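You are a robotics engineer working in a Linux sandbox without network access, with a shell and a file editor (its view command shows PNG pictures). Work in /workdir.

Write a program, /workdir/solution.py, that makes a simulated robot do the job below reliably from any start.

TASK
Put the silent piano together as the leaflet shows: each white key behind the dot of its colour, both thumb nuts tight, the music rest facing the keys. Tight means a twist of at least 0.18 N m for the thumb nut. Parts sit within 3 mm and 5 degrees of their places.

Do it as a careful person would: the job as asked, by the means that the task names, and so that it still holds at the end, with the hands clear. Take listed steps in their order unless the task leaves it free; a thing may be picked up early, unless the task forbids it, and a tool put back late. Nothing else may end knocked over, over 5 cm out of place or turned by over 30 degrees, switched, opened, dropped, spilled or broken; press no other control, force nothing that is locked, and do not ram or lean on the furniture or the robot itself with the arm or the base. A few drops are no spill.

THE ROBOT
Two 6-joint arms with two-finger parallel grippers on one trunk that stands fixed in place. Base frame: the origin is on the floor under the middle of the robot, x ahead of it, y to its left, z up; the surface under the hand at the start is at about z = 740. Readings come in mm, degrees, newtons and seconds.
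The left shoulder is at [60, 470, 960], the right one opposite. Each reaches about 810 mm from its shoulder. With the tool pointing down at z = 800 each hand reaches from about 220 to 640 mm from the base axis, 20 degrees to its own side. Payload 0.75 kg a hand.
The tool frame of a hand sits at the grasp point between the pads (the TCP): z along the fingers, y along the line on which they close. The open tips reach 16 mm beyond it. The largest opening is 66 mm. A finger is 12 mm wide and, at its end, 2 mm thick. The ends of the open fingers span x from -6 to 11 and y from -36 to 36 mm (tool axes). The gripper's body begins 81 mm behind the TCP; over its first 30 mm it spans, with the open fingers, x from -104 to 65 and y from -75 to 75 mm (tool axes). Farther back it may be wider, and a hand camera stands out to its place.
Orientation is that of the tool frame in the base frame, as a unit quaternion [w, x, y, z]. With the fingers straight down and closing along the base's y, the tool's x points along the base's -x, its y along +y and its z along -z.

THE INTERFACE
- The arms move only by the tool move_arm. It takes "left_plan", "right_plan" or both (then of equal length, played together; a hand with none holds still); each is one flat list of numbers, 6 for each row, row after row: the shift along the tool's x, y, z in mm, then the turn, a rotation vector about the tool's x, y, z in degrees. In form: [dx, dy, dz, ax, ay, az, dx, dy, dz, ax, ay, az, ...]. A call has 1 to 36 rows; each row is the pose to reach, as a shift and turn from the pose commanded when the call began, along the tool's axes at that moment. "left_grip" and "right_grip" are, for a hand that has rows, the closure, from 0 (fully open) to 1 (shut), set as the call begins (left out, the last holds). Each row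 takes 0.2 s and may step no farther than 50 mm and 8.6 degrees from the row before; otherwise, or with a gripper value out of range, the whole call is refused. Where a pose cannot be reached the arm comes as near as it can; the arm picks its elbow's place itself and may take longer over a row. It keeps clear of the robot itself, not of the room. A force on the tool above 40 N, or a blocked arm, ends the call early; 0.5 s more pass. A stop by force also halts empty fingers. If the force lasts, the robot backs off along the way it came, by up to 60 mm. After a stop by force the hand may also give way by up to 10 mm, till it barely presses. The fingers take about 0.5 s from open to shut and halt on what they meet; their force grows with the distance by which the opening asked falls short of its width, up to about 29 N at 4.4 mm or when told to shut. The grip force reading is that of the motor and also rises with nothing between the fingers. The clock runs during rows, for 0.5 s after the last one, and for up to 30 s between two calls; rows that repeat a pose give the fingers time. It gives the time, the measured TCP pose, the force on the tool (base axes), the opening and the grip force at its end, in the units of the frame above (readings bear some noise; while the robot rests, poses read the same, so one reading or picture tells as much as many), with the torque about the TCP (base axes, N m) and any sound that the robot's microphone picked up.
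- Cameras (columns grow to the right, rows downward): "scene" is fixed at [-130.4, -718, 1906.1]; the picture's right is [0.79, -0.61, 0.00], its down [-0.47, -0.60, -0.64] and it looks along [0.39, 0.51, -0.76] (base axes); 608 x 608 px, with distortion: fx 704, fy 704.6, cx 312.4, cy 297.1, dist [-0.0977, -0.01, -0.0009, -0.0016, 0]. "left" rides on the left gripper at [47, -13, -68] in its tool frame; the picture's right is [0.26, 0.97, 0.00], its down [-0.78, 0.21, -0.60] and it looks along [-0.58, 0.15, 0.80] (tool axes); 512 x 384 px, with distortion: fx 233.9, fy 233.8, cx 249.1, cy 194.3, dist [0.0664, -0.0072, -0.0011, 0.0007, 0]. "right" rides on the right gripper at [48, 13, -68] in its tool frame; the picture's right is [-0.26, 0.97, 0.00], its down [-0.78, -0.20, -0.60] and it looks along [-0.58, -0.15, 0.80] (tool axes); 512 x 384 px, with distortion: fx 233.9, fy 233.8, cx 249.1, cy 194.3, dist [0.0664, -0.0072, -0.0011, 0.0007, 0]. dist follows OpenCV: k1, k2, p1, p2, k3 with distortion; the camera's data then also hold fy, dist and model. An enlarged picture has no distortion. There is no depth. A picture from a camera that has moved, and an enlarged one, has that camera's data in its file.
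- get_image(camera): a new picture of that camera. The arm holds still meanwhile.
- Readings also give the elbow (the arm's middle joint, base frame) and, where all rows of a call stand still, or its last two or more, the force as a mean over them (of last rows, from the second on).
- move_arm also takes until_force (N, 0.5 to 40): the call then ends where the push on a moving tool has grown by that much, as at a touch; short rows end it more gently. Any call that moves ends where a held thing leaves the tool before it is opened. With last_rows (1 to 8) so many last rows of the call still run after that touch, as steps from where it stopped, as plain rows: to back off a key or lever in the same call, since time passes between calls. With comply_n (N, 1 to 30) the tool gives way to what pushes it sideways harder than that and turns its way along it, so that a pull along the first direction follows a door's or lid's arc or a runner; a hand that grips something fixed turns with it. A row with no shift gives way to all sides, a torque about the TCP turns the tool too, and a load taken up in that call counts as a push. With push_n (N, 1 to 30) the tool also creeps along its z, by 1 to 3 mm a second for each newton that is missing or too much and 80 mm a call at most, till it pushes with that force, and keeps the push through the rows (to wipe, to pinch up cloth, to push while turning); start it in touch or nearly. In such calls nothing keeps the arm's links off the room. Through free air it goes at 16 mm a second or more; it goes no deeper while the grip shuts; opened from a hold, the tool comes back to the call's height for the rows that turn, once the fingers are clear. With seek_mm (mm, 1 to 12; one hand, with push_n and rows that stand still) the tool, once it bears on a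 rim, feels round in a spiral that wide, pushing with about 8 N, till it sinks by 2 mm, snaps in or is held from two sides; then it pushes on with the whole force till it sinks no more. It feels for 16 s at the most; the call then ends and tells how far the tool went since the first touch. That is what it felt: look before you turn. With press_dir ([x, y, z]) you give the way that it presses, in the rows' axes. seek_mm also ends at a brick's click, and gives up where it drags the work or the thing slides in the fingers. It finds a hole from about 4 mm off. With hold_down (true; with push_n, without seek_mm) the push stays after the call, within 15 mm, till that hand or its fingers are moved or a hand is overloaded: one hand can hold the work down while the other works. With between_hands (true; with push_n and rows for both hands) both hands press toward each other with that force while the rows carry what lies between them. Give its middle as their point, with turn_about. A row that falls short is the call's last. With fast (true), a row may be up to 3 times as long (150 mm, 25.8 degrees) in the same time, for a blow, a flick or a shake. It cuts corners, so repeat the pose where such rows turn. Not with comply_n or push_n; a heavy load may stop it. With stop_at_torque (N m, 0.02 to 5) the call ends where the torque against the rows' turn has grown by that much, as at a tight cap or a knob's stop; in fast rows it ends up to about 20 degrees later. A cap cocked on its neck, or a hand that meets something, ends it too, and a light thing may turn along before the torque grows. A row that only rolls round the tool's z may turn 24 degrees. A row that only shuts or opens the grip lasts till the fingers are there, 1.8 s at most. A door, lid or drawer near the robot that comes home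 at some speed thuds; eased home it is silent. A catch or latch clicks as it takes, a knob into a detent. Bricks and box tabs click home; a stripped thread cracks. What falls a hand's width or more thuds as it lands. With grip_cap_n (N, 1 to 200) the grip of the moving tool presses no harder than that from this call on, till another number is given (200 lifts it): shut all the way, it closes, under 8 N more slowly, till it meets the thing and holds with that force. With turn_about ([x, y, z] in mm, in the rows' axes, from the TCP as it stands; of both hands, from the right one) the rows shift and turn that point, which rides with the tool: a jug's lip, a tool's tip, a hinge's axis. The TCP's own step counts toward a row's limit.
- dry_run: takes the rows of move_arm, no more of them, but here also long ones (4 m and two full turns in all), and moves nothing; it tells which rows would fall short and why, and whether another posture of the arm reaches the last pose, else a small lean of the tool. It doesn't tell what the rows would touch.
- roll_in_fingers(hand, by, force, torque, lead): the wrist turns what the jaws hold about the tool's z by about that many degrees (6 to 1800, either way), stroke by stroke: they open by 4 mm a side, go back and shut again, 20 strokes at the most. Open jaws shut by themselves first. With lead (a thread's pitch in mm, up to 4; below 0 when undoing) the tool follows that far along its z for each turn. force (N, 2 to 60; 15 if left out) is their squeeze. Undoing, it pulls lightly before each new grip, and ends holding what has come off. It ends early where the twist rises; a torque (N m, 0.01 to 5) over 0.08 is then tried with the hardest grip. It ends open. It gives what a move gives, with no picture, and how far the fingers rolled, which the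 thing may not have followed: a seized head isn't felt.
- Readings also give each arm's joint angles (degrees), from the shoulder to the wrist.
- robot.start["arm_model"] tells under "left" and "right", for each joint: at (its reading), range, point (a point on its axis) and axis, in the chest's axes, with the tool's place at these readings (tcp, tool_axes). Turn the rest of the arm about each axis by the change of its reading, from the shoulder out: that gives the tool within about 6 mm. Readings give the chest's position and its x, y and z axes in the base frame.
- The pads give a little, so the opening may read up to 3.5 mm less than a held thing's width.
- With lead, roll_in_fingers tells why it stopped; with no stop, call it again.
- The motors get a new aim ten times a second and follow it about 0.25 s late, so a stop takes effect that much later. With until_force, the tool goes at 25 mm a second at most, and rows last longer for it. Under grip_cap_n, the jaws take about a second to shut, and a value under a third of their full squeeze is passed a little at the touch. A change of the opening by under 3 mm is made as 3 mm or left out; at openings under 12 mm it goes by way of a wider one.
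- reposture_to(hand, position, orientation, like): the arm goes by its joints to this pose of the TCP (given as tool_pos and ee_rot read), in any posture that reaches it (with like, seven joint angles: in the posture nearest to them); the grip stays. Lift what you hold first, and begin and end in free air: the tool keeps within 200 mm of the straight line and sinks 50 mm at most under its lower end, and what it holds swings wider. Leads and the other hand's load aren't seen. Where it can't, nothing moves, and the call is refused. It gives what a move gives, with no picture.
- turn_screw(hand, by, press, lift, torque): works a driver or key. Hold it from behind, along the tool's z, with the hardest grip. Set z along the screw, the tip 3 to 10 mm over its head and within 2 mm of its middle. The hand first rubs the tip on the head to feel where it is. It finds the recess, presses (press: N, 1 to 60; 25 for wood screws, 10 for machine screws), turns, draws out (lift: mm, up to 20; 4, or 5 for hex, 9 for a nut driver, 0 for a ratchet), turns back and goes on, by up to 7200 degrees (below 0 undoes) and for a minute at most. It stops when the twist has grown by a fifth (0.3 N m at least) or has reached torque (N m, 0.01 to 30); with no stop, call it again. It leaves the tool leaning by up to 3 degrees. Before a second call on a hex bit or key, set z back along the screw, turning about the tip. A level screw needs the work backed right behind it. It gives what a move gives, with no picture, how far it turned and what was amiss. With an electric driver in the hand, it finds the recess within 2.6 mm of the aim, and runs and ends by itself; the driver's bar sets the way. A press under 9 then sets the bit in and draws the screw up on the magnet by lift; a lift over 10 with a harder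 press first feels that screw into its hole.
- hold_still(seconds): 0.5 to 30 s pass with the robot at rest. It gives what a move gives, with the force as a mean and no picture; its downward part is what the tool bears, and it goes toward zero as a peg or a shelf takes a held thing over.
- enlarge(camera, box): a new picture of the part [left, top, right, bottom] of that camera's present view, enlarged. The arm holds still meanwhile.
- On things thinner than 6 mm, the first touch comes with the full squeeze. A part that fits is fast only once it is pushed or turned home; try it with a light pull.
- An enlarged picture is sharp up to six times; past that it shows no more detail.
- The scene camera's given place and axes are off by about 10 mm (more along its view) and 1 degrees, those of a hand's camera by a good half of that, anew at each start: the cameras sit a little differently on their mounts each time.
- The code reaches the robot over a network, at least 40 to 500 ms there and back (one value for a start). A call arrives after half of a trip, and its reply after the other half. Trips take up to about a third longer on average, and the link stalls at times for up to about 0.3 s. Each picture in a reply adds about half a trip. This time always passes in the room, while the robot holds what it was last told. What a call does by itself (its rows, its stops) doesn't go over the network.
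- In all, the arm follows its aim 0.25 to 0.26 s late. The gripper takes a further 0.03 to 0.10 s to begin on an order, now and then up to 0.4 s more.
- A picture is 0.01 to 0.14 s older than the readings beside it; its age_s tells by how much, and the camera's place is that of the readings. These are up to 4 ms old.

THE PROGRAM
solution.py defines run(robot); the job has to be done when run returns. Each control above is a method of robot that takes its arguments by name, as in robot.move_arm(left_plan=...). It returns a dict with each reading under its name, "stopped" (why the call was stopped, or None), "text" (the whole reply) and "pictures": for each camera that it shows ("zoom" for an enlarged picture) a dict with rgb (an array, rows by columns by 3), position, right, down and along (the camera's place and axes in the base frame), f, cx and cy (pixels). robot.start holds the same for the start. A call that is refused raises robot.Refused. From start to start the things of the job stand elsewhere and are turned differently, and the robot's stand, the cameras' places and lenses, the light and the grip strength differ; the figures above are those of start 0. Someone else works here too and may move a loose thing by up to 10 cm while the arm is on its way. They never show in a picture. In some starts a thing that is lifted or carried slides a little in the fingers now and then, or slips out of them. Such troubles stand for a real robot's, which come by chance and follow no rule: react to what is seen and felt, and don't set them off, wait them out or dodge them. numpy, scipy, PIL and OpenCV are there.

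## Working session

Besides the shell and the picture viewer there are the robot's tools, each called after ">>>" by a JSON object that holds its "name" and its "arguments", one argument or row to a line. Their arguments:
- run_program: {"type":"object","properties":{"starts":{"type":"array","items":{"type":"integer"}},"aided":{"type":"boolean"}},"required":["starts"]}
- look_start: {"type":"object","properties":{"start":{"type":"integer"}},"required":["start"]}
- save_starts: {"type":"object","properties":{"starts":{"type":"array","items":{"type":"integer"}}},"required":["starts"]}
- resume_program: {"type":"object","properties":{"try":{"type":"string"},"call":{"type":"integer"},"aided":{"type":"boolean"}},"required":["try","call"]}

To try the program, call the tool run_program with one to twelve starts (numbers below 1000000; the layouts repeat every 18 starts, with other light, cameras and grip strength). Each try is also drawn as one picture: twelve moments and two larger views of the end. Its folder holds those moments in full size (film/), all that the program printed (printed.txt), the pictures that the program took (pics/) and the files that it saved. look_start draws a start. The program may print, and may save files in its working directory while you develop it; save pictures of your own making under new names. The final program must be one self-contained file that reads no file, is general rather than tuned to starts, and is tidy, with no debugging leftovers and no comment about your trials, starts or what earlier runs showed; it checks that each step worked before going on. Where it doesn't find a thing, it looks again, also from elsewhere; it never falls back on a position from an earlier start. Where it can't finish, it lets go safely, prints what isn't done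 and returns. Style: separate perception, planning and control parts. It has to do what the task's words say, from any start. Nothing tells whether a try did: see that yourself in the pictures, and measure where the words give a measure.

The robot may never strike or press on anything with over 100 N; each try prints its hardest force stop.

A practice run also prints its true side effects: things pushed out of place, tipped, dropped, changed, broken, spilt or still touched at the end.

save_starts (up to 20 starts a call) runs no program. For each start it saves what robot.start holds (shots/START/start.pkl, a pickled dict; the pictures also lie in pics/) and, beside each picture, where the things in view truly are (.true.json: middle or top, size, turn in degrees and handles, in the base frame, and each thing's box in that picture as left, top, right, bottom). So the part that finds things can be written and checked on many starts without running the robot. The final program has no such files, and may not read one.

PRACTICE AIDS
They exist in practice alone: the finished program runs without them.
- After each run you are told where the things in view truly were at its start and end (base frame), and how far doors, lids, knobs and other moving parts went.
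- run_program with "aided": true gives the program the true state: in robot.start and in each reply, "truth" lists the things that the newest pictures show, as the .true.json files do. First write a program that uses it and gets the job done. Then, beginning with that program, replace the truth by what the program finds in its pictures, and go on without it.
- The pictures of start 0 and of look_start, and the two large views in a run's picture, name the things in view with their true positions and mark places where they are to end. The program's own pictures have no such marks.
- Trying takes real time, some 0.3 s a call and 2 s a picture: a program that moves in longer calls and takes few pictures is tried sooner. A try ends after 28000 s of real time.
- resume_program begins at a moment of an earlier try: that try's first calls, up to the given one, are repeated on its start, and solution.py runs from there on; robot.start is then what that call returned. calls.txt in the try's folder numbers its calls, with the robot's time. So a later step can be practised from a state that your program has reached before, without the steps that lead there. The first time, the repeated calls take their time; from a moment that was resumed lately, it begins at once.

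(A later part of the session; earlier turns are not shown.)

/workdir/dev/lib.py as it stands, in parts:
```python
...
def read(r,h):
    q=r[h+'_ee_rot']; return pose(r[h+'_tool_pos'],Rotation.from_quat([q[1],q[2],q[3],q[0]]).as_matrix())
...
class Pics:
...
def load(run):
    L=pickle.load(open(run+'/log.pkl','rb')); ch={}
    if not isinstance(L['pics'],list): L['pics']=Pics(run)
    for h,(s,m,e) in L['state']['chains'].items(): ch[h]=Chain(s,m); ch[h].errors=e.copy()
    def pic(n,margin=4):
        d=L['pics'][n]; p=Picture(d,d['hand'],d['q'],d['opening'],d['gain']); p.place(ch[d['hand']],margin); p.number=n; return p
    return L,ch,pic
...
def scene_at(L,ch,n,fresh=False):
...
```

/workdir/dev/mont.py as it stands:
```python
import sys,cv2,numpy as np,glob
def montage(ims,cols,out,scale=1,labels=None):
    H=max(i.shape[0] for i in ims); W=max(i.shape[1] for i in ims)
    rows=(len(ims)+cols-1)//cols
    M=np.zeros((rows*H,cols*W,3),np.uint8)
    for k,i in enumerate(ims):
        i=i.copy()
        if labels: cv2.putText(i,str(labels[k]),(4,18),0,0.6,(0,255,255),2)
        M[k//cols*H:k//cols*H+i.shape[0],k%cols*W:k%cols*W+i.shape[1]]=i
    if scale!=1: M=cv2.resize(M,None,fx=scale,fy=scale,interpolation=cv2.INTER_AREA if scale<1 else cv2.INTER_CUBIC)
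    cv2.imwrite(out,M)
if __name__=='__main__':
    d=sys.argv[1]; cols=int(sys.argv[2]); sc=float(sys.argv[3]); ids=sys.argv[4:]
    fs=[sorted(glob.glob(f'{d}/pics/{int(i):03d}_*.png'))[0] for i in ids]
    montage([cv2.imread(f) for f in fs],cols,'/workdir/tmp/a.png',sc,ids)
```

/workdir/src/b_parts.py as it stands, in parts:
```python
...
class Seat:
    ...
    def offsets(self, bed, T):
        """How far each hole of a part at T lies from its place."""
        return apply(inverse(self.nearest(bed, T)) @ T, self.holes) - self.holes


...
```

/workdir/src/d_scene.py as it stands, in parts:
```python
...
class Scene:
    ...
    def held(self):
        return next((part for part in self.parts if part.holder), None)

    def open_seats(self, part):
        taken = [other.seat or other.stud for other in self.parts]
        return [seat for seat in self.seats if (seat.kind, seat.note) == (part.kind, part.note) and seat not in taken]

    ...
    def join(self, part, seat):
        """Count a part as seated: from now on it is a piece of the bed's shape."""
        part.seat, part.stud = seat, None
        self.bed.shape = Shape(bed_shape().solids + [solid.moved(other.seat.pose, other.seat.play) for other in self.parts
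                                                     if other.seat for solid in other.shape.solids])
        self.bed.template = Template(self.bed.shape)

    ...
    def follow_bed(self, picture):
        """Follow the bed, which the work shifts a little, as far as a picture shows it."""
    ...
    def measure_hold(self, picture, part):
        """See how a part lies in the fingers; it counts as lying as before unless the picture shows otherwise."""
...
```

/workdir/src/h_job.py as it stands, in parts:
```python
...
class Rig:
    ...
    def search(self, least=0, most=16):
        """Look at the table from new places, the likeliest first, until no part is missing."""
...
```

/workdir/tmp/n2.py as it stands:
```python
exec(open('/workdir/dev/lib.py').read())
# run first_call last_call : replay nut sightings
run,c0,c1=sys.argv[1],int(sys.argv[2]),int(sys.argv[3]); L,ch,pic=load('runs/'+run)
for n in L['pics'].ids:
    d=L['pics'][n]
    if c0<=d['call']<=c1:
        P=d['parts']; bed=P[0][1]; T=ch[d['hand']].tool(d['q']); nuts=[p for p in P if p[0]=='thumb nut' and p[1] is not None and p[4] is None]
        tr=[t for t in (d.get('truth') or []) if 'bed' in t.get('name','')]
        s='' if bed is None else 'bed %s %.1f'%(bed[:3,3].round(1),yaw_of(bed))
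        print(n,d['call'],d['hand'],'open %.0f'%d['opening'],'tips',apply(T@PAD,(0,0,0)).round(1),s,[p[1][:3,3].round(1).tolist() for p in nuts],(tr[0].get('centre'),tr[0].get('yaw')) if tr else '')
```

```bash
cd /workdir && cat > tmp/n3.py <<'E'
exec(open('/workdir/dev/lib.py').read())
import re
for s in sys.argv[1:]:
    run='runs/016_start'+s; L,ch,pic=load(run); notes=open(run+'/notes.txt').read().split('\n'); out=[]
    on=False
    for i,l in enumerate(notes):
        if 'INSERT thumb' in l: on=True; out.append('\n  '+l[:6])
        elif 'FETCH' in l or 'SET DOWN' in l or 'grip 35' in l: on=False
        elif on and 'TROUBLE' in l: out.append('!'+l[-14:])
        elif on and 'hold pic' in l:
            n=int(re.search(r'pic (\d+)',l).group(1)); sc=scene_at(L,ch,n); P=sc.held(); p=pic(n)
            if P is None: continue
            sc.measure_hold(p,P)
            try: sc.follow_bed(p)
            except Trouble: out.append('bedlost'); continue
            seat=min(sc.open_seats(P),key=lambda q:np.abs(q.offsets(sc.bed.pose,P.pose)[:,:2]).max()); o=seat.offsets(sc.bed.pose,P.pose)[0]
            if o[2]<20: out.append(('' if 'offsets' in notes[i+1] else '*')+'(%.1f %.1f %.1f)'%tuple(o))
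    print(s,' '.join(out))
E
python3 tmp/n3.py 6 8 10 12 13 14 15 16 17 0 3 9
```

```text
6 
  [359 7 (0.4 -0.1 10.7) *(-0.2 -0.2 7.2) *(-0.7 -0.4 6.3) 
  [515 9 (0.0 -0.0 10.0) *(-0.5 -0.1 6.5) *(-0.0 -0.8 6.6)
8 
  [430 8 (-0.3 -0.2 12.5) *(0.0 0.0 6.2) *(-0.1 -0.3 5.6) 
  [554 1 (0.3 -0.8 9.2) *(-0.3 -0.1 5.9) *(-0.1 -0.6 6.1)
10 
  [357 6 (-1.3 -0.1 11.1) (0.4 0.5 12.5) *(0.4 0.1 6.2) *(0.3 -0.6 5.6) 
  [541 9 (-0.4 -0.4 11.7) *(0.1 0.0 6.7) *(0.0 -0.6 6.7)
12 
  [379 7 (0.3 0.5 9.1) *(0.2 -0.2 7.1) *(0.6 -0.3 6.4) 
  [537 9 (0.3 -0.7 12.7) *(0.1 0.1 7.7) *(0.2 -0.2 6.1)
13 
  [457 8 (-0.2 -0.2 11.2) *(-0.2 0.1 6.2) *(0.2 0.2 5.6) 
  [566 1 (-0.2 -0.3 13.4) *(-0.0 0.3 6.6) *(0.1 -0.0 6.2)
14 
  [337 6 (0.2 0.5 12.6) *(-0.1 -0.1 6.1) *(0.8 -0.4 5.6) 
  [463 8 (-1.1 0.4 10.3) (-0.3 -0.1 11.8) *(-0.4 0.1 6.4) *(-0.6 -0.4 5.7)
15 
  [396 7 (-0.3 -0.7 11.6) *(0.2 0.2 6.6) *(0.7 -0.7 6.4) 
  [559 1 !e measured one 
  [568 1 (-0.8 -0.3 12.5) *(-0.9 -2.0 8.8) !go on its stud 
  [578 1 (-0.4 -0.5 11.3) *(-0.1 -1.3 8.6) !go on its stud 
  [598 1 (0.2 0.1 11.9) *(0.0 0.3 7.0) *(-0.2 0.5 6.9)
16 
  [427 9 (0.0 -0.5 12.1) *(0.0 -0.1 6.1) *(-0.1 -0.3 5.3) 
  [551 1 (-0.6 -0.0 10.6) *(-0.6 -0.1 6.3) *(-0.6 -0.6 5.7)
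17 
  [501 9 (0.1 -0.3 10.4) *(-0.3 -0.2 6.7) *(0.1 -0.4 6.6)
0 
  [524 1 (-0.2 0.3 9.8) *(-0.0 -0.1 6.1) *(0.1 -0.1 5.9) 
  [650 1 (-2.7 0.9 12.4) (2.1 -2.1 9.3) (-0.6 0.2 10.1) *(-0.9 0.8 9.9) !go on its stud 
  [669 1 (1.2 -1.0 8.2) (-2.3 2.8 9.4) (-1.9 2.7 12.6) ! over its pins 
  [688 1 (2.9 -3.4 18.0) (-0.6 3.0 9.7) (1.5 -0.9 10.0) (2.0 -1.0 9.9) ! over its pins 
  [717 1 (0.8 -0.2 12.3) *(0.3 0.2 7.0) *(0.2 0.4 6.1)
3 
  [351 6 (0.8 -0.3 11.8) *(0.5 -0.2 6.6) *(-0.0 -0.5 5.9)
9 
  [442 1 (-1.1 -0.1 11.4) (0.2 -0.1 12.2) *(0.3 0.2 6.5) *(0.5 -0.3 6.1) 
  [571 1 (-0.4 -0.6 12.4) *(-1.0 -1.1 6.1) !go on its stud 
  [580 1 (-0.3 -1.3 12.8) (0.9 -0.4 11.5) *(1.8 -2.3 7.2) !go on its stud 
  [594 1 (0.5 -1.1 9.6) (1.0 -0.2 12.5) *(1.0 -1.2 7.1) !go on its stud 
  [619 1 (-0.0 1.0 12.0) *(0.9 1.4 7.7) !go on its stud 
  [629 1 bedlost !t where it was !e measured one !e measured one !e measured one !e measured one 
  [667 1 (0.0 0.1 11.3) *(0.7 -0.2 7.5) *(1.2 -0.1 6.7)
```

```bash
cd /workdir && awk -F'[][ ]' '$2>=452 && $2<=522' runs/016_start10/notes.txt | cut -c1-130 | grep -v "grip 35"; python3 tmp/n2.py 016_start10 450 522 | cut -c1-150; python3 - <<'E'
import pickle,numpy as np
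L=pickle.load(open('/workdir/runs/016_start10/log.pkl','rb'))
for k in list(range(457,464))+list(range(502,507)):
    n,kw,r=L['calls'][k]
    if n=='move_arm': print(k+1,len(kw['right_plan'])//6,{a:b for a,b in kw.items() if 'plan' not in a},r['right_grip_width'],r['right_moment'],r['right_contact_force'],r['right_joint angles'][-1],r['right_tool_pos'],r['stopped'] and r['stopped'][:60])
E
```

```text
[455 820]   feel [0.04 0.06 0.04 0.   0.04 0.03 0.03] [ 0.1   0.13  0.06 -0.01  0.08  0.08  0.07]
[458 824]   ease [-0.69  0.33  0.71 -0.05 -0.1  -0.07] dq [ 0.12 -0.16  0.14 -0.12 -0.03  0.25] [-1  1  1 -1 -1  1]
[460 825]   grip 0.0 -> 24.8
[461 832] move_arm stopped in row 16 (right hand): the held thing left the tool; the commanded pose is now the measured one ['stop
[461 832] TROUBLE in sweep the right arm was stopped in row 16 (right hand): the held thing left the tool; the commanded pose is n
[465 837]   ease [ 14.43 -18.45   7.04  -0.35  -0.87  -1.78] dq [-2.52 -0.69 -0.33 -0.89  0.47 -0.28] [-1  1  1 -1 -1  1]
[466 837] TROUBLE in insert the key bed isn't where it was
[470 843] look right pic 140 doubt 0.45 missing ['key b']
[472 850] look right pic 141 doubt 0.45 missing []
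[476 858]   ease [-0.48  3.75 14.04  0.43 -0.3  -0.14] dq [ 0.34 -1.38 -0.57  0.2   1.46  0.37] [-1  1  1 -1 -1  1]
[478 860]   ease [-2.59  7.6  15.25  0.83 -0.41  0.05] dq [ 0.75 -1.61 -0.42  0.5   1.21  0.45] [-1  1  1 -1 -1  1]
[480 863]   ease [-4.75 11.16 15.53  1.09 -0.46  0.64] dq [ 1.18 -1.7  -0.32  0.72  1.02  0.16] [-1  1  1 -1 -1  1]
[481 863] TROUBLE in step the fingers didn't get around the thumb nut
[487 871]   ease [-2.04  5.53  0.65  0.25 -0.17  1.37] dq [ 0.64  0.02 -0.18  0.12 -0.12 -0.8 ] [-1  1  1 -1 -1  1]
[489 874]   ease [ 0.23  2.08 -1.07  0.3  -0.02  0.46] dq [ 0.09  0.23 -0.19  0.28 -0.23 -0.52] [-1  1  1 -1 -1  1]
[491 877]   ease [-0.23 -0.94 -2.39 -0.16  0.24  0.15] dq [-0.08  0.29 -0.    0.01  0.   -0.23] [-1  1  1 -1 -1  1]
[492 877] TROUBLE in step the fingers didn't get around the thumb nut
[498 885]   ease [-0.05 -2.97 -4.11 -0.24  0.18 -0.2 ] dq [-0.25  0.3   0.37 -0.11 -0.38  0.01] [-1  1  1 -1 -1  1]
[500 888]   ease [ 1.48 -4.69 -5.29 -0.53  0.03 -0.31] dq [-0.39  0.48  0.29 -0.49 -0.44  0.18] [-1  1  1 -1 -1  1]
[502 891]   ease [ 1.01 -2.62 -3.79 -0.41  0.11 -0.34] dq [-0.21  0.45  0.01 -0.32 -0.13  0.29] [-1  1  1 -1 -1  1]
[504 893]   grip 0.0 -> 24.4
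[505 896] move_arm stopped in row 9 (right hand): the held thing left the tool; the commanded pose is now the measured one ['stopp
[505 896] TROUBLE in sweep the right arm was stopped in row 9 (right hand): the held thing left the tool; the commanded pose is no
[509 901]   ease [-0.11 -0.85 -2.   -0.05  0.25 -0.09] dq [-0.12  0.24 -0.01  0.11  0.   -0.09] [-1  1  1 -1 -1  1]
[511 904]   ease [ 0.65 -2.19 -2.15  0.02  0.01 -0.23] dq [-0.27  0.09  0.31  0.02 -0.4  -0.05] [-1  1  1 -1 -1  1]
[513 906]   grip 0.0 -> 24.4
[520 912]   feel [ 0.43  0.27  0.15  0.22  0.21 -0.01  0.03] [0.49 0.34 0.17 0.21 0.25 0.04 0.07]
[522 914] FETCH thumb nut right 3,2,4/0 yaw30 cost 4.2 at [ 245.05 -359.84] relay to [251.  84.]
138 459 right open 35 tips [ 449.1 -197.8  802.8] bed [401.8 -90.3 740.5] -89.6 [[445.6, -198.9, 798.0], [245.0, -359.8, 740.0]] ([402.0, -91.0, 772.0
139 466 right open 35 tips [ 465.  -225.1  808.3] bed [402.3 -98.3 740.8] -89.6 [[445.5, -199.3, 798.0], [245.0, -359.8, 740.0]] ([404.0, -88.0, 772.0
140 470 right open 66 tips [ 412.8 -109.4  929.9]  [[446.1, -207.0, 797.8], [245.0, -359.8, 740.0]] ([404.0, -88.0, 772.0], -89.0)
141 472 right open 66 tips [ 354.6 -125.3  938.7]  [[446.1, -207.0, 797.8], [245.0, -359.8, 740.0]] ([404.0, -88.0, 772.0], -89.0)
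142 474 right open 36 tips [ 450.1 -194.6  834.5] bed [403.3 -86.9 740.2] -88.8 [[446.1, -207.0, 797.8], [245.0, -359.8, 740.0]] ([404.0, -88.0, 772.0
143 477 right open 37 tips [ 447.8 -187.3  812. ] bed [403.6 -87.5 740.8] -88.9 [[448.7, -195.4, 798.0], [245.0, -359.8, 740.0]] ([404.0, -88.0, 772.0
144 479 right open 37 tips [ 447.9 -187.4  812. ] bed [403.4 -87.7 740. ] -88.9 [[448.9, -195.5, 797.2], [245.0, -359.8, 740.0]] ([404.0, -88.0, 772.0
145 481 right open 36 tips [ 447.9 -187.7  812.2] bed [403.5 -87.7 740.1] -88.9 [[448.9, -195.5, 797.1], [245.0, -359.8, 740.0]] ([404.0, -88.0, 772.0
146 485 right open 36 tips [ 452.3 -197.5  835.8] bed [403.6 -87.7 740.1] -88.9 [[448.9, -195.6, 797.0], [245.0, -359.8, 740.0]] ([404.0, -88.0, 772.0
147 488 right open 36 tips [ 452.5 -193.4  797.9] bed [403.3 -87.6 740.6] -88.8 [[448.6, -195.4, 797.8], [245.0, -359.8, 740.0]] ([404.0, -88.0, 772.0
148 490 right open 36 tips [ 454.8 -197.   797.7] bed [403.5 -87.6 740.3] -88.9 [[448.9, -195.5, 797.7], [245.0, -359.8, 740.0]] ([404.0, -88.0, 772.0
149 492 right open 36 tips [ 453.1 -199.4  798. ] bed [403.7 -87.6 740.3] -88.9 [[449.0, -195.6, 797.5], [245.0, -359.8, 740.0]] ([404.0, -88.0, 772.0
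150 496 right open 36 tips [ 451.7 -197.1  837.1] bed [403.9 -88.  740.5] -88.9 [[449.2, -195.6, 797.9], [245.0, -359.8, 740.0]] ([404.0, -88.0, 772.0
151 499 right open 36 tips [ 452.4 -199.6  798. ] bed [403.2 -87.7 740.6] -88.9 [[448.4, -195.6, 797.8], [245.0, -359.8, 740.0]] ([404.0, -88.0, 772.0
152 501 right open 36 tips [ 454.2 -199.8  798.5] bed [403.7 -88.3 740.5] -89.0 [[448.9, -195.9, 797.8], [245.0, -359.8, 740.0]] ([404.0, -88.0, 772.0
153 503 right open 36 tips [ 452.8 -195.5  801.5] bed [403.6 -88.1 740.5] -88.9 [[448.9, -195.8, 798.0], [245.0, -359.8, 740.0]] ([404.0, -88.0, 772.0
154 510 right open 36 tips [ 455.9 -200.9  802.9] bed [408.1 -95.2 740.4] -88.9 [[448.5, -195.5, 797.8], [245.0, -359.8, 740.0]] ([402.0, -88.0, 772.0
155 512 right open 36 tips [ 449.4 -196.8  802.3] bed [400.9 -88.6 740.6] -89.2 [[445.4, -196.8, 798.2], [245.0, -359.8, 740.0]] ([402.0, -88.0, 772.0
458 6 {} 35.4 [-0.01, 0.22, -0.04] [0.3, 1.4, 2.9] -148.6 [446.2, -199.6, 817.8] None
460 1 {'right_grip': 1.0} 24.8 [-0.14, 0.29, -0.02] [2.1, 2.6, 7.3] -148.6 [446.6, -200.1, 817.4] None
461 21 {'fast': np.False_, 'stop_at_torque': 0.28} 0.0 [-0.01, -0.07, 0.03] [-4.3, -2.0, 0.3] -30.7 [448.3, -215.0, 817.5] stopped in row 16 (right hand): the held thing left the tool
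463 1 {'right_grip': 0.46212121212121215} 36.0 [-0.21, 0.12, 0.01] [2.2, 1.8, -1.4] -30.7 [448.4, -215.0, 817.6] None
464 5 {'fast': True} 35.4 [-0.19, 0.05, -0.03] [14.6, 4.5, -4.1] -148.4 [459.9, -227.1, 826.2] None
504 1 {'right_grip': 1.0} 24.4 [0.01, 0.25, 0.05] [5.3, 4.2, 6.3] -148.6 [449.7, -196.7, 816.1] None
505 21 {'fast': np.False_, 'stop_at_torque': 0.28} 0.0 [0.04, -0.22, 0.06] [-3.6, -3.1, -0.5] -83.7 [459.5, -211.6, 816.0] stopped in row 9 (right hand): the held thing left the tool;
507 1 {'right_grip': 0.46212121212121215} 36.0 [-0.08, 0.23, -0.05] [2.3, 1.5, 0.2] -83.7 [460.3, -211.8, 815.8] None
```

```bash
cd /workdir && cat > tmp/c1.py <<'E'
exec(open('/workdir/dev/lib.py').read())
L,ch,pic=load('runs/'+sys.argv[1])
for k in range(int(sys.argv[2]),int(sys.argv[3])+1):
    n,kw,r=L['calls'][k-1]
    if n=='enlarge': continue
    h=kw.get('hand') or ('left' if 'left_plan' in kw else 'right'); plan=np.reshape(kw.get(h+'_plan',[0]*6),(-1,6))
    print(k,n[:6],h[0],len(plan),plan[-1].round(0),{a[-6:]:round(float(b),2) for a,b in kw.items() if np.isscalar(b) and a!='hand'},'w',r[h+'_grip_width'],'F',r[h+'_contact_force'],'p',r[h+'_tool_pos'],np.delete(r[h+'_joint angles'],2).round().astype(int),(r['stopped'] or '')[:14],[t[:60] for t in r['text'].split('\n') if 'hear' in t or 'sound' in t] or '')
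E
python3 tmp/c1.py 016_start15 560 567 | cut -c1-220;  awk -F'[][ ]' '$2>=559 && $2<=567' runs/016_start15/notes.txt | cut -c1-130; echo; python3 tmp/c1.py 016_start17 645 655 | cut -c1-220; awk -F'[][ ]' '$2>=640' runs/016_start17/notes.txt | cut -c1-130 | head -20;  echo; python3 tmp/c1.py 016_start0 822 829 | cut -c1-220; grep -h -o -i "crack[a-z ]*\|thud[a-z ]*" runs/016_*/notes.txt | sort | uniq -c
```

```text
560 move_a l 15 [-46. 243. -54. -12.  -1. -42.] {} w 24.6 F [-15.8, 15.5, -0.5] p [500.8, 19.3, 843.8] [47 58 38 -6 71 36]  
562 move_a l 6 [ 5.  0. 16.  0.  0.  0.] {} w 24.6 F [6.5, -6.0, 2.1] p [502.6, 19.7, 827.9] [47 59 38 -5 69 36]  
563 move_a l 7 [-1.  0. -1.  0. -0.  0.] {} w 24.6 F [2.4, -2.8, 3.0] p [502.7, 19.5, 834.3] [47 58 39 -5 69 36]  
564 move_a l 7 [ 0.  0.  1. -0.  0. -0.] {} w 24.6 F [2.1, -1.6, 3.2] p [503.4, 18.9, 834.0] [47 59 38 -5 69 36]  
565 move_a l 7 [ 1.  1.  1. -0.  0. -0.] {} w 24.8 F [-11.0, 12.1, -2.5] p [501.7, 21.3, 827.5] [47 59 40 -5 68 36] stopped in row 
566 repost l 1 [0 0 0 0 0 0] {} w 24.8 F [7.9, -8.2, 0.5] p [501.6, 21.2, 827.5] [47 59 40 -5 68 36]  
567 move_a l 1 [0. 0. 0. 0. 0. 0.] {'t_grip': 1.0} w 24.8 F [7.2, -8.5, -0.6] p [501.6, 21.1, 827.5] [47 59 40 -5 68 36]  
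[559 1024]   hold pic 155 [ 0.06 -0.28  0.2   0.02 -0.    0.  ] 33/1.00
[559 1024] INSERT thumb nut [-109.   43.   57.] lift 0.0 q [-47.  60.  39.   6.  68. -36.]
[561 1028]   hold pic 156 [-0.02  0.    0.01 -0.   -0.01  0.  ] 34/1.00
[561 1028]   offsets [-1.93  0.86 24.48]
[562 1030]   ease [-0.4  -0.36 -3.48 -0.03  0.04  0.11] dq [-0.05  0.22  0.24  0.01 -0.42 -0.22] [-1  1  1  1 -1 -1]
[563 1032]   ease [-0.42 -0.63  2.44 -0.31 -0.11 -0.31] dq [-0.01 -0.52  0.59 -0.18 -0.41  0.28] [-1  1  1  1 -1 -1]
[564 1034]   ease [ 0.18 -1.45  2.6  -0.36 -0.29 -0.34] dq [-0.05 -0.33  0.22 -0.08 -0.39  0.26] [-1  1  1  1 -1 -1]
[565 1037] move_arm stopped in row 7 (left hand): the force on the tool passed its limit at 40 N (the readings are from after the 
[565 1037] TROUBLE in ease the left arm was stopped in row 7 (left hand): the force on the tool passed its limit at 40 N (the read
[567 1038]   grip 0.0 -> 24.8

646 move_a r 6 [-1. -1. -4. -0. -0.  0.] {} w 35.5 F [5.0, 2.6, 2.3] p [586.0, -151.1, 825.8] [ 29  66  25   6  84 -77]  
648 move_a r 1 [0. 0. 0. 0. 0. 0.] {'t_grip': 0.46} w 35.5 F [3.2, 2.3, 2.9] p [585.6, -151.3, 825.1] [ 29  66  25   6  84 -77]  
649 move_a r 4 [ -5.  -3. -33.   0.  -0.   0.] {} w 35.5 F [-28.2, -15.2, 10.5] p [588.8, -147.5, 888.8] [ 29  64  17   6  92 -76]  
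650 move_a r 6 [ 0. -1. -4.  0. -0.  0.] {'t_grip': 0.46} w 35.5 F [-23.4, -13.8, 11.3] p [590.1, -148.4, 891.0] [ 29  64  16   6  92 -77]  
652 move_a r 1 [0. 0. 0. 0. 0. 0.] {'t_grip': 0.46} w 35.5 F [-22.5, -12.1, 11.0] p [591.0, -148.2, 892.3] [ 29  64  16   6  92 -77]  
653 move_a r 7 [ 2. -2. 29.  0. -0. -0.] {} w 35.5 F [1.8, 1.8, -1.2] p [593.3, -142.9, 888.5] [ 30  66  13   6  92 -76] stopped in row 
654 repost r 1 [0 0 0 0 0 0] {} w 35.5 F [4.5, 3.9, -1.3] p [593.4, -143.1, 887.4] [ 29  65  14   6  91 -76]  
655 move_a r 1 [0. 0. 0. 0. 0. 0.] {'t_grip': 0.46} w 35.5 F [-1.4, -0.9, -0.4] p [593.4, -142.8, 891.4] [ 29  65  15   7  91 -76]  
[641 1246]   grip 35.5 -> 35.5
[642 1248]   ease [ 0.29  0.33  2.34  0.37 -0.12  0.32] dq [-0.08 -0.33  0.25  0.29 -0.13 -0.44] [-1  1  1  1 -1 -1]
[644 1252]   ease [-1.51 -1.15 -5.81 -0.25  0.31  0.18] dq [-0.01 -0.05  1.19 -0.06 -0.72 -0.28] [-1  1  1  1 -1 -1]
[646 1255]   ease [ 1.43 -0.01  5.57  0.   -0.49  0.06] dq [ 0.01 -0.25 -0.57 -0.23  0.4   0.  ] [-1  1  1  1 -1 -1]
[647 1255] TROUBLE in step the fingers didn't get around the thumb nut
[648 1257]   grip 35.5 -> 35.5
[652 1262]   grip 35.5 -> 35.5
[653 1263] move_arm stopped in row 4 (right hand): the force on the tool passed its limit at 40 N (the readings are from after the
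[653 1263] TROUBLE in ease the right arm was stopped in row 4 (right hand): the force on the tool passed its limit at 40 N (the re
[655 1265]   grip 35.5 -> 35.5
[655 1265] Traceback (most recent call last):
IndexError: index -9223372036854775808 is out of bounds for axis 0 with size 900

823 move_a r 5 [-1. -2. -1.  0. -0. -0.] {} w 35.4 F [2.9, 2.9, 2.3] p [477.3, -62.2, 816.5] [ 40  64  31  13  89 -96]  
825 move_a r 5 [-1.  0.  0. -0.  0. -0.] {} w 35.4 F [1.8, 1.6, 3.5] p [477.3, -61.7, 818.2] [ 40  64  31  13  89 -96]  
827 move_a r 27 [ -3. 155. -88. -27. -57. 152.] {'t_grip': 0.64} w 25.2 F [-20.6, -16.3, -1.0] p [471.2, -68.3, 821.1] [ 39  64  31  14  91 -92] stopped in row 
828 repost r 1 [0 0 0 0 0 0] {} w 25.2 F [-19.7, -15.6, -5.0] p [471.1, -68.2, 821.3] [ 40  64  31  14  92 -92]  
829 move_a r 1 [0. 0. 0. 0. 0. 0.] {'t_grip': 0.46} w 35.4 F [-8.4, -7.2, -0.2] p [470.9, -68.3, 820.7] [ 40  64  31  14  91 -92]  
      1 thud
```

```bash
cd /workdir; ls; wc -l src/*.py dev/*.py; cat build.sh; ls runs 2>/dev/null | tail -5
```

```text
__pycache__
build.sh
cache
dev
pics
runs
shots
solution.py
src
start0
tmp
   202 src/a_geometry.py
   332 src/b_parts.py
   362 src/c_fit.py
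   457 src/d_scene.py
   162 src/e_plan.py
   226 src/f_moves.py
   159 src/g_arm.py
   125 src/h_job.py
   466 src/i_job.py
    59 dev/base.py
    29 dev/base2.py
   161 dev/c_fit0.py
    36 dev/coarse0.py
    25 dev/dims.py
    13 dev/e1.py
    41 dev/e10.py
    42 dev/e2.py
    18 dev/e3.py
    24 dev/e4.py
    32 dev/e5.py
    21 dev/e6.py
     9 dev/e7.py
    55 dev/e8.py
     8 dev/e9.py
    56 dev/geo.py
    19 dev/kin0.py
    56 dev/lib.py
     4 dev/mkcache.py
    78 dev/model0.py
    15 dev/mont.py
    13 dev/plot.py
     8 dev/show.py
   105 dev/trace.py
    26 dev/vis0.py
  3444 total
#!/bin/sh
# ./build.sh [experiment]  -> solution.py
cd /workdir; cat src/*.py > solution.py
if [ -n "$1" ]; then cat dev/trace.py dev/$1.py >> solution.py; fi
python3 -m py_compile solution.py
016_start17
016_start3
016_start6
016_start8
016_start9
```

```bash
cd /workdir; cat src/i_job.py
```

```text
# ======================================================================
# Control: turning a thumb nut
# ======================================================================

class Screwing:
    """Turns a nut down its stud, stroke by stroke. The hand swings about the stud, so it may lean to reach it."""

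    TWIST, TIGHT = 0.28, 0.22
    PITCH, THREAD_START = 1.0, 6.5
    CLEAR = NUT_SIZE + 10
    HOP = 7.0

    def __init__(self, scene, arm, nut, seat):
        self.scene, self.arm, self.nut, self.seat = scene, arm, nut, seat
        self.hold = turn("z", yaw_of(arm.tool() @ inverse(nut.grasp.hold))) @ nut.grasp.hold
        self.home = apply(scene.bed.pose @ seat.pose, (0, 0, 0))
        low, high = stroke_range(arm.chain, Relief(scene), pose(self.home), self.hold)
        self.stroke = np.clip((high - low) // 30 * 30, 30, 300)
        self.end = min(low + (high - low - self.stroke) / 2, max(low, -LEAST_STROKE))
        self.height, self.correction, self.pull = self.THREAD_START, np.zeros(3), np.zeros(3)
        self.idle_torques = None

    def grip_point(self):
        return (self.arm.tool() @ inverse(self.hold))[:3, 3]

    def angle(self):
        return self.end - 30 + (yaw_of(self.arm.tool() @ inverse(self.hold)) - self.end + 30) % 360

    def tool_at(self, point, angle):
        return pose(point) @ turn("z", angle) @ self.hold

    def swing(self, centre, by, move, fast, **options):
        """Swing the hand about the upright through `centre`; it shifts by `move` early on."""
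        start = pose(-centre) @ self.arm.goal()
        fractions = np.linspace(0, 1, int(abs(by) / (24 if fast else 8)) + 2)[1:]
        self.arm.sweep([pose(centre + move * min(3 * f, 1)) @ turn("z", f * by) @ start for f in fractions], fast=fast, **options)

    def twist(self, centre, by, move, fast=False):
        """Turn the nut clockwise; tells whether the twist grew to the set amount."""
        try:
            self.swing(centre, by, move + UP * self.PITCH * by / 360, fast, stop_at_torque=self.TWIST)
        except Stopped as stop:
            return "torque" in str(stop)
        return False

    def check_on_stud(self):
        """Make sure, before letting go, that the held nut has the stud in its bore."""
        picture = self.arm.picture()
        self.scene.measure_hold(picture, self.nut)
        self.scene.follow_bed(picture)
        offset = self.seat.offsets(self.scene.bed.pose, self.nut.pose)[0]
        if np.hypot(*offset[:2]) > 1.5 or offset[2] > self.seat.depth + 0.3:
            raise Trouble("the thumb nut didn't go on its stud")

    def start(self):
        """Set the held nut, which hovers over the stud, on the thread and give it a first stroke."""
        arm, nut = self.arm, self.nut
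        height = self.seat.offsets(self.scene.bed.pose, arm.tool() @ nut.in_hand)[0, 2]
        arm.rise(self.THREAD_START - 2.5 - height, 2.0)
        self.check_on_stud()
        centre = (arm.goal() @ nut.in_hand)[:3, 3]
        self.twist(centre, self.end, np.zeros(3))
        try:
            self.check_on_stud()
        except Trouble:
            self.swing(centre, -self.angle(), np.zeros(3), fast=False)
            raise
        nut.holder, nut.stud = None, self.seat

    def sight(self):
        """Correct the nut's height on the stud by a picture; tells whether that showed it."""
        height = self.scene.height_on_stud(self.arm.picture(), self.nut, self.height)
        if height is not None:
            self.height = max((self.height + height) / 2, 0.0)
        return height is not None

    def nut_point(self):
        return apply(self.scene.bed.pose @ self.seat.pose, self.height * UP)

    def hover(self):
        """The posture from which the work can be taken up again."""
        return self.arm.chain.joints(self.tool_at(self.nut_point() + HOVER * UP, self.end + self.stroke))

    def regrip(self):
        """Swing back with open fingers and bring them around the nut anew, learning how far the arm lands off."""
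        arm, start = self.arm, self.end + self.stroke
        arm.grip(self.CLEAR)
        if start - self.angle() > 5:
            self.swing(self.grip_point(), start - self.angle(), self.HOP * UP, fast=self.nut.grasp.tilt == 0)
        for allowed in (2.0, 2.5, 3.5):
            point = self.nut_point()
            arm.ease(self.tool_at(point + self.correction, start), self.HOP)
            self.correction = np.clip(self.correction - 0.5 * (self.grip_point() - point), -4, 4)
            self.sight()
            if np.abs(self.grip_point() - self.nut_point()).max() < allowed:
                return
        raise Trouble("the fingers didn't get around the thumb nut")

    def squeeze(self):
        self.arm.grip(0.0)
        if abs(self.arm.opening - NUT_SIZE + 1) > 2.5:
            raise Trouble("the fingers didn't close on the thumb nut")

    def turn_on(self):
        """One stroke, steered so that it doesn't drag the bed. Tells whether the nut's twist stopped it."""
        self.regrip()
        self.squeeze()
        before, angle = self.grip_point(), self.angle()
        far_to_go = self.nut.grasp.tilt == 0 and self.height > 1.5 + self.PITCH * self.stroke / 360
        stopped = self.twist((self.arm.goal() @ inverse(self.hold))[:3, 3], -self.stroke, self.pull, far_to_go)
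        dragged, lead = self.grip_point() - before, self.PITCH * (angle - self.angle()) / 360
        if not stopped:
            homeward = np.clip((self.home - self.nut_point()) * (0.2, 0.2, 0), -1, 1)
            self.pull = np.clip(self.pull + 0.5 * (homeward - lead * UP - dragged), -3, 3)
            self.scene.bed.pose = shift(*dragged[:2] / 2) @ self.scene.bed.pose
        self.height = max(self.height - lead, 0.0)
        return stopped

    def feel(self):
        """The torque about the upright after each of a few small steps."""
        centre, torques = (self.arm.goal() @ inverse(self.hold))[:3, 3], []
        for _ in range(int(min(self.stroke, 42) // 6)):
            self.swing(centre, -6, np.zeros(3), fast=False)
            torques.append(self.arm.moment[2])
        return np.array(torques)

    def twist_taken(self):
        """The twist that the nut takes: what small steps need with it, beyond what they need with open fingers."""
        if self.idle_torques is None:
            self.regrip()
            self.idle_torques = self.feel()
        self.regrip()
        self.squeeze()
        return (self.feel() - self.idle_torques).max()

    def tighten(self):
        """Go on until the nut is down and takes the wanted twist, or has had the fingers slip round it for two turns."""
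        unchecked = slipped = 0
        for _ in range(int(4200 / self.stroke)):
            stopped = self.turn_on()
            unchecked += self.stroke * (self.height < 0.8)
            if self.height < 1.5 and (stopped or unchecked >= 240):
                slipped += max(unchecked, 120) * (self.height < 0.5)
                if self.twist_taken() > self.TIGHT or slipped > 900:
                    return
                unchecked = 0
        raise Trouble("the thumb nut doesn't get tight")


# ======================================================================
# Control: handling the parts
# ======================================================================

class Job(Rig):
    """Fits the parts one after the other, checking each move by sight."""

    CAPTURE = {"white": 1.1, "black": 1.0, "rail": 1.2, "nut": 0.8, "rest": 1.1}
    SEATED = 2.5

    def __init__(self, robot):
        super().__init__(robot)
        self.screwing = self.last_arm = None

    def close_on(self, arm, part, grasp):
        """Bring the open fingers beside a part and shut them on it."""
        tool, outward, correction = grasp.tool(part.pose), part.pose[:3, :3] @ grasp.outward, np.zeros(3)
        for height, allowed in ((25.0, 2.2), (14.0, 2.8), (14.0, 4.5)):
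            arm.ease(pose(correction) @ tool, height, outward)
            miss = (arm.tool() - tool)[:3, 3]
            if np.linalg.norm(miss) < allowed and abs(miss @ outward) < 3.3:
                break
            correction -= np.clip(0.4 * miss, -1.5, 1.5)
        else:
            raise Trouble(f"the fingers didn't get beside the {part.name}")
        arm.grip(0.0)
        if not -4.5 < arm.opening - grasp.width < 2.5:
            arm.grip(grasp.opening)
            raise Trouble(f"the fingers didn't close on the {part.name}")
        across_pads = to_vector(inverse(arm.tool()) @ tool) * (1, 0, 1, 0, 1, 0)
        part.holder, part.grasp, part.in_hand, part.misses = arm.hand, grasp, from_vector(across_pads) @ inverse(grasp.hold), 0
        part.failures[arm.hand, grasp] -= 1
        self.last_arm = arm

    def fetch(self, pick):
        """Take a part from where it lies and see how it sits in the fingers."""
        scene, part, grasp, arm = self.scene, pick.part, pick.grasp, self.arms[pick.hand]
        planned = part.pose
        part.failures[arm.hand, grasp] += 1
        self.travel(arm, arm.chain.joints(grasp.tool(planned, HOVER)), grasp.opening)
        scene.confirm(arm.picture(), part)
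        if max(gap(planned, part.pose)) > 6:
            part.failures[arm.hand, grasp] -= 0.8
            raise Trouble(f"the {part.name} has moved")
        part.last_pose = part.pose
        self.close_on(arm, part, grasp)
        arm.rise(16.0 if part.flat() else HOVER)
        scene.measure_hold(arm.picture(), part)

    def hand_over(self, part):
        """Pass a part that is held by a side or its bottom to the other hand, a step toward turning it upright."""
        scene, giver, held = self.scene, self.arms[part.holder], part.grasp
        plan = Planner(scene).exchange(part, Hold(giver.hand, held, inverse(part.in_hand), 0.0))
        if plan.pose is None or part.misses >= TRIES_PER_HOLD:
            part.misses += 1
            return self.set_down(part, part.last_pose)
        taker, grasp = self.arms[plan.hand], plan.grasp
        part.misses += 1
        part.failures[taker.hand, grasp] += 1
        self.travel(giver, giver.chain.joints(plan.pose @ inverse(part.in_hand)))
        scene.measure_hold(giver.picture(), part)
        way_out = pose(STANDOFF * part.pose[:3, :3] @ held.outward) @ giver.goal()
        self.go(taker, taker.chain.joints(grasp.tool(part.pose, STANDOFF)), grasp.opening + 14)
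        try:
            taker.slide(grasp.tool(part.pose, HOVER + 10))
            scene.sight_offered(taker.picture(), part)
            self.close_on(taker, part, grasp)
        except Trouble:
            taker.grip(grasp.opening + 14)
            taker.slide(grasp.tool(part.pose, STANDOFF))
            raise
        giver.grip(held.opening + 10)
        giver.slide(way_out)
        self.park(giver)
        scene.measure_hold(taker.picture(), part)

    def let_go(self, arm, part):
        part.pose, part.holder = arm.tool() @ part.in_hand, None
        arm.grip(part.grasp.release)
        arm.rise(HOVER)

    def set_down(self, part, spot):
        arm = self.arms[part.holder]
        part.failures[arm.hand, part.grasp] += part.misses
        part.relays += 1
        self.travel(arm, arm.chain.joints(raised(spot, 14.0) @ inverse(part.in_hand)))
        arm.slide(raised(spot, -1.0) @ inverse(part.in_hand), 4.0)
        self.let_go(arm, part)
        part.pose = level(part.pose) if stands_flat(spot) else part.pose
        self.scene.confirm(arm.picture(), part)

    def sight_on_bed(self, arm, part):
        picture = arm.picture()
        self.scene.measure_hold(picture, part)
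        self.scene.follow_bed(picture)

    def align(self, arm, part, seat):
        """Bring a part's holes just above their pins."""
        bed, tolerance, correction = self.scene.bed, self.CAPTURE[part.kind], np.zeros(3)

        def miss():
            offsets = seat.offsets(bed.pose, arm.tool() @ part.in_hand)
            return max(np.linalg.norm(offsets[:, :2], axis=1).max(), np.abs(offsets[:, 2] - seat.depth - 4).max() / 3)

        for attempt in range(3):
            for again in range(4):
                tool = raised(seat.nearest(bed.pose, arm.tool() @ part.in_hand), seat.depth + 4) @ inverse(part.in_hand)
                arm.ease(pose(correction) @ tool, 20.0 if part.kind == "black" else 12.0)
                if miss() < tolerance * (1 + 0.1 * again):
                    break
                correction += 0.25 * np.clip((tool - arm.tool())[:3, 3], -2, 2)
            self.sight_on_bed(arm, part)
            if miss() < tolerance * (1.3 + 0.3 * attempt):
                return
        raise Trouble(f"the {part.name} doesn't come over its pins")

    def lower(self, arm, part, delivery):
        """Take a part down over its pins. If it lands on them, rub it about lightly until the holes find them."""
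        scene, seat = self.scene, delivery.seat
        bottom = raised(arm.goal(), delivery.lift - seat.depth - 4)
        for rubs in range(3):
            arm.slide(bottom, 3.5)
            scene.measure_hold(arm.picture(), part)
            offsets = seat.offsets(scene.bed.pose, part.pose)
            aside = np.abs(offsets[:, :2]).max()
            if offsets[:, 2].max() < seat.depth - 4 and aside < 5:
                return
            if aside > 3.5 or rubs == 2:
                raise Trouble(f"the {part.name} didn't go over its pins")
            goal = seat.nearest(scene.bed.pose, part.pose)
            bottom = pose(-0.5 * goal[:3, :2] @ offsets[:, :2].mean(0)) @ raised(goal, delivery.lift) @ inverse(part.in_hand)
            centre = raised(bottom, seat.depth - 6 - delivery.lift)
            arm.slide(centre, 3.5)
            arm.sweep([shift(2 * np.cos(angle), 2 * np.sin(angle)) @ centre for angle in np.linspace(0, 2 * np.pi, 11)] + [centre])

    def insert(self, part, delivery):
        """Lower the held part over its pins and leave it there."""
        scene, seat, arm = self.scene, delivery.seat, self.arms[part.holder]
        part.misses += 1
        self.travel(arm, arm.chain.joints(raised(delivery.pose, seat.depth + 18) @ inverse(part.in_hand)))
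        self.sight_on_bed(arm, part)
        self.align(arm, part, seat)
        if part.kind == "nut":
            self.screwing = Screwing(scene, arm, part, seat)
            self.screwing.start()
            return self.finish_nut()
        self.lower(arm, part, delivery)
        self.let_go(arm, part)
        self.settle(arm, part, seat)

    def height_in_seat(self, arm, part, seat):
        """How high a part stands on its pins, seen from where the hand is or else from farther off."""
        height = self.scene.above_seat(arm.picture(), part, seat)
        for picture in self.views_of(part.shape, part.pose, 2) if height is None else ():
            height = self.scene.above_seat(picture, part, seat)
            if height is not None:
                break
        if height is None or height > seat.depth - 3:
            raise Trouble(f"the {part.name} isn't on its pins")
        return height

    def settle(self, arm, part, seat):
        """See that a part has sunk to its seat, and press it home with shut fingers if it hasn't."""
        for presses in range(3):
            height = self.height_in_seat(arm, part, seat)
            if height < self.SEATED + presses:
                return self.scene.join(part, seat)
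            tool = seat.nearest(self.scene.bed.pose, part.pose) @ part.touch(part.grasp)
            self.travel(arm, arm.chain.joints(raised(tool, height + 18)))
            arm.grip(0.0)
            arm.ease(tool, height + 8)
            arm.rise(25.0, **arm.closure(part.grasp.opening))
        raise Trouble(f"the {part.name} doesn't sink to its seat")

    def finish_nut(self):
        arm, nut = self.screwing.arm, self.screwing.nut
        self.screwing.tighten()
        arm.grip(Screwing.CLEAR)
        arm.rise(HOVER)
        self.scene.join(nut, nut.stud)

    def resume_nut(self):
        """Go back to a nut that was left on its stud, if it is still there."""
        scene, screwing, nut = self.scene, self.screwing, self.screwing.nut
        self.travel(screwing.arm, screwing.hover(), Screwing.CLEAR)
        if not screwing.sight() and screwing.height > screwing.THREAD_START - 1:
            nut.stud = None
            nut.lose()
            raise Trouble("the thumb nut has come off its stud")
        self.finish_nut()

    def drag(self, part):
        """Pull a part out of a tight place with the shut fingertips on its top."""
        hand, tool, move = Planner(self.scene).drag(part)
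        arm = self.arms[hand]
        part.relays += 1
        self.travel(arm, arm.chain.joints(raised(tool, 20.0)))
        arm.grip(0.0)
        arm.ease(raised(tool, -3.0), 15.0)
        arm.slide(pose(move) @ arm.goal(), 5.0)
        arm.rise(HOVER)
        part.pose = pose(move) @ part.pose
        part.lose()
        self.search(most=6)

    def take_up(self, parts):
        """With empty hands: see to a fallen part or a half-turned nut, else fetch the next part."""
        scene, planner = self.scene, Planner(self.scene)
        strays = [part for part in scene.parts if part.loose() and not part.flat()]
        for stray in strays:
            seat = stray in parts and stray.kind != "nut" and stray.misses <= TRIES_PER_HOLD and scene.pinned_seat(stray)
            if seat:
                stray.misses += 2
                return self.settle(self.last_arm, stray, seat)
            pick = planner.rescue(stray)
            if pick.hand:
                return self.fetch(pick)
        ready = [part for part in parts if part.loose() and part.flat()]
        on_bed = [stray for stray in strays if scene.bed.covers(apply(stray.pose, stray.shape.points)).any()]
        if any(part.stud for part in parts):
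            self.resume_nut()
        elif on_bed or not ready:
            self.drag((on_bed or [stray for stray in strays if stray in parts])[0])
        else:
            pick = planner.next_pick(ready)
            self.fetch(pick)
            if pick.spot is not None:
                self.set_down(pick.part, pick.spot)

    def deliver(self, part, due):
        """Get rid of the held part: to the other hand, to the table or, if that is `due`, to its seat."""
        if part.grasp.quarter_turns:
            return self.hand_over(part)
        delivery = Planner(self.scene).delivery(part, due)
        if delivery.seat is None:
            self.set_down(part, delivery.pose)
        else:
            self.insert(part, delivery)

    def step(self, parts):
        """One move toward seating one of the parts."""
        scene = self.scene
        for wanted in ([scene.bed], parts):
            if all(part.pose is None for part in wanted):
                self.search()
            if all(part.pose is None for part in wanted):
                raise Trouble(f"the {wanted[0].name} is not to be seen")
        if scene.held() is None:
            self.take_up(parts)
        while scene.held() is not None:
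            self.deliver(scene.held(), scene.held() in parts)

    def recover(self):
        """Get clear of the work after a setback, and look for what it has made go missing."""
        scene, part = self.scene, self.scene.held()
        if part is not None:
            arm = self.arms[part.holder]
            arm.grip(0.0)
            if abs(arm.opening - part.grasp.width + 1) > 3.5:
                part.pose = arm.tool() @ part.in_hand
                part.lose()
        elif self.screwing and self.screwing.nut.stud:
            self.screwing.arm.grip(Screwing.CLEAR)
        for arm in self.arms.values():
            if arm.tool()[2, 3] < TABLE_Z + 170:
                arm.rise(30.0)
        if scene.held() is None:
            self.search(most=6)

    def unseated(self, kind):
        return [part for part in self.scene.parts if part.kind == kind and part.seat is None]

    def fit_all(self, kind):
        """Seat all parts of a kind, retrying after setbacks."""
        setbacks = 0
        for _ in range(12 + 6 * len(self.unseated(kind))):
            try:
                self.step(self.unseated(kind))
                setbacks = 0
            except Trouble:
                setbacks += 1
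                if setbacks > 8:
                    raise
                with suppress(Trouble):
                    self.recover()
            if not self.unseated(kind):
                return
        raise Trouble(f"the {self.unseated(kind)[0].name} doesn't get to its place")

    def withdraw(self):
        """Put down whatever is still held and take the hands clear."""
        with suppress(Trouble):
            self.recover()
        for _ in range(3):
            if self.scene.held() is not None:
                with suppress(Trouble):
                    self.scene.bed.pose = self.scene.bed.last_pose if self.scene.bed.pose is None else self.scene.bed.pose
                    self.deliver(self.scene.held(), due=False)
        for arm in sorted(self.arms.values(), key=lambda arm: abs(arm.tool()[1, 3])):
            with suppress(Trouble):
                self.park(arm)


def run(robot):
    job = Job(robot)
    try:
        job.survey()
        for kind in STEPS:
            job.fit_all(kind)
    except (Trouble, robot.Refused) as trouble:
        left = Counter(part.name for kind in STEPS for part in job.unseated(kind))
        print(f"Stopped: {trouble}. Not fitted: {', '.join(f'{count} x {name}' for name, count in left.items())}.")
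    else:
        print("The piano is put together.")
    job.withdraw()
```

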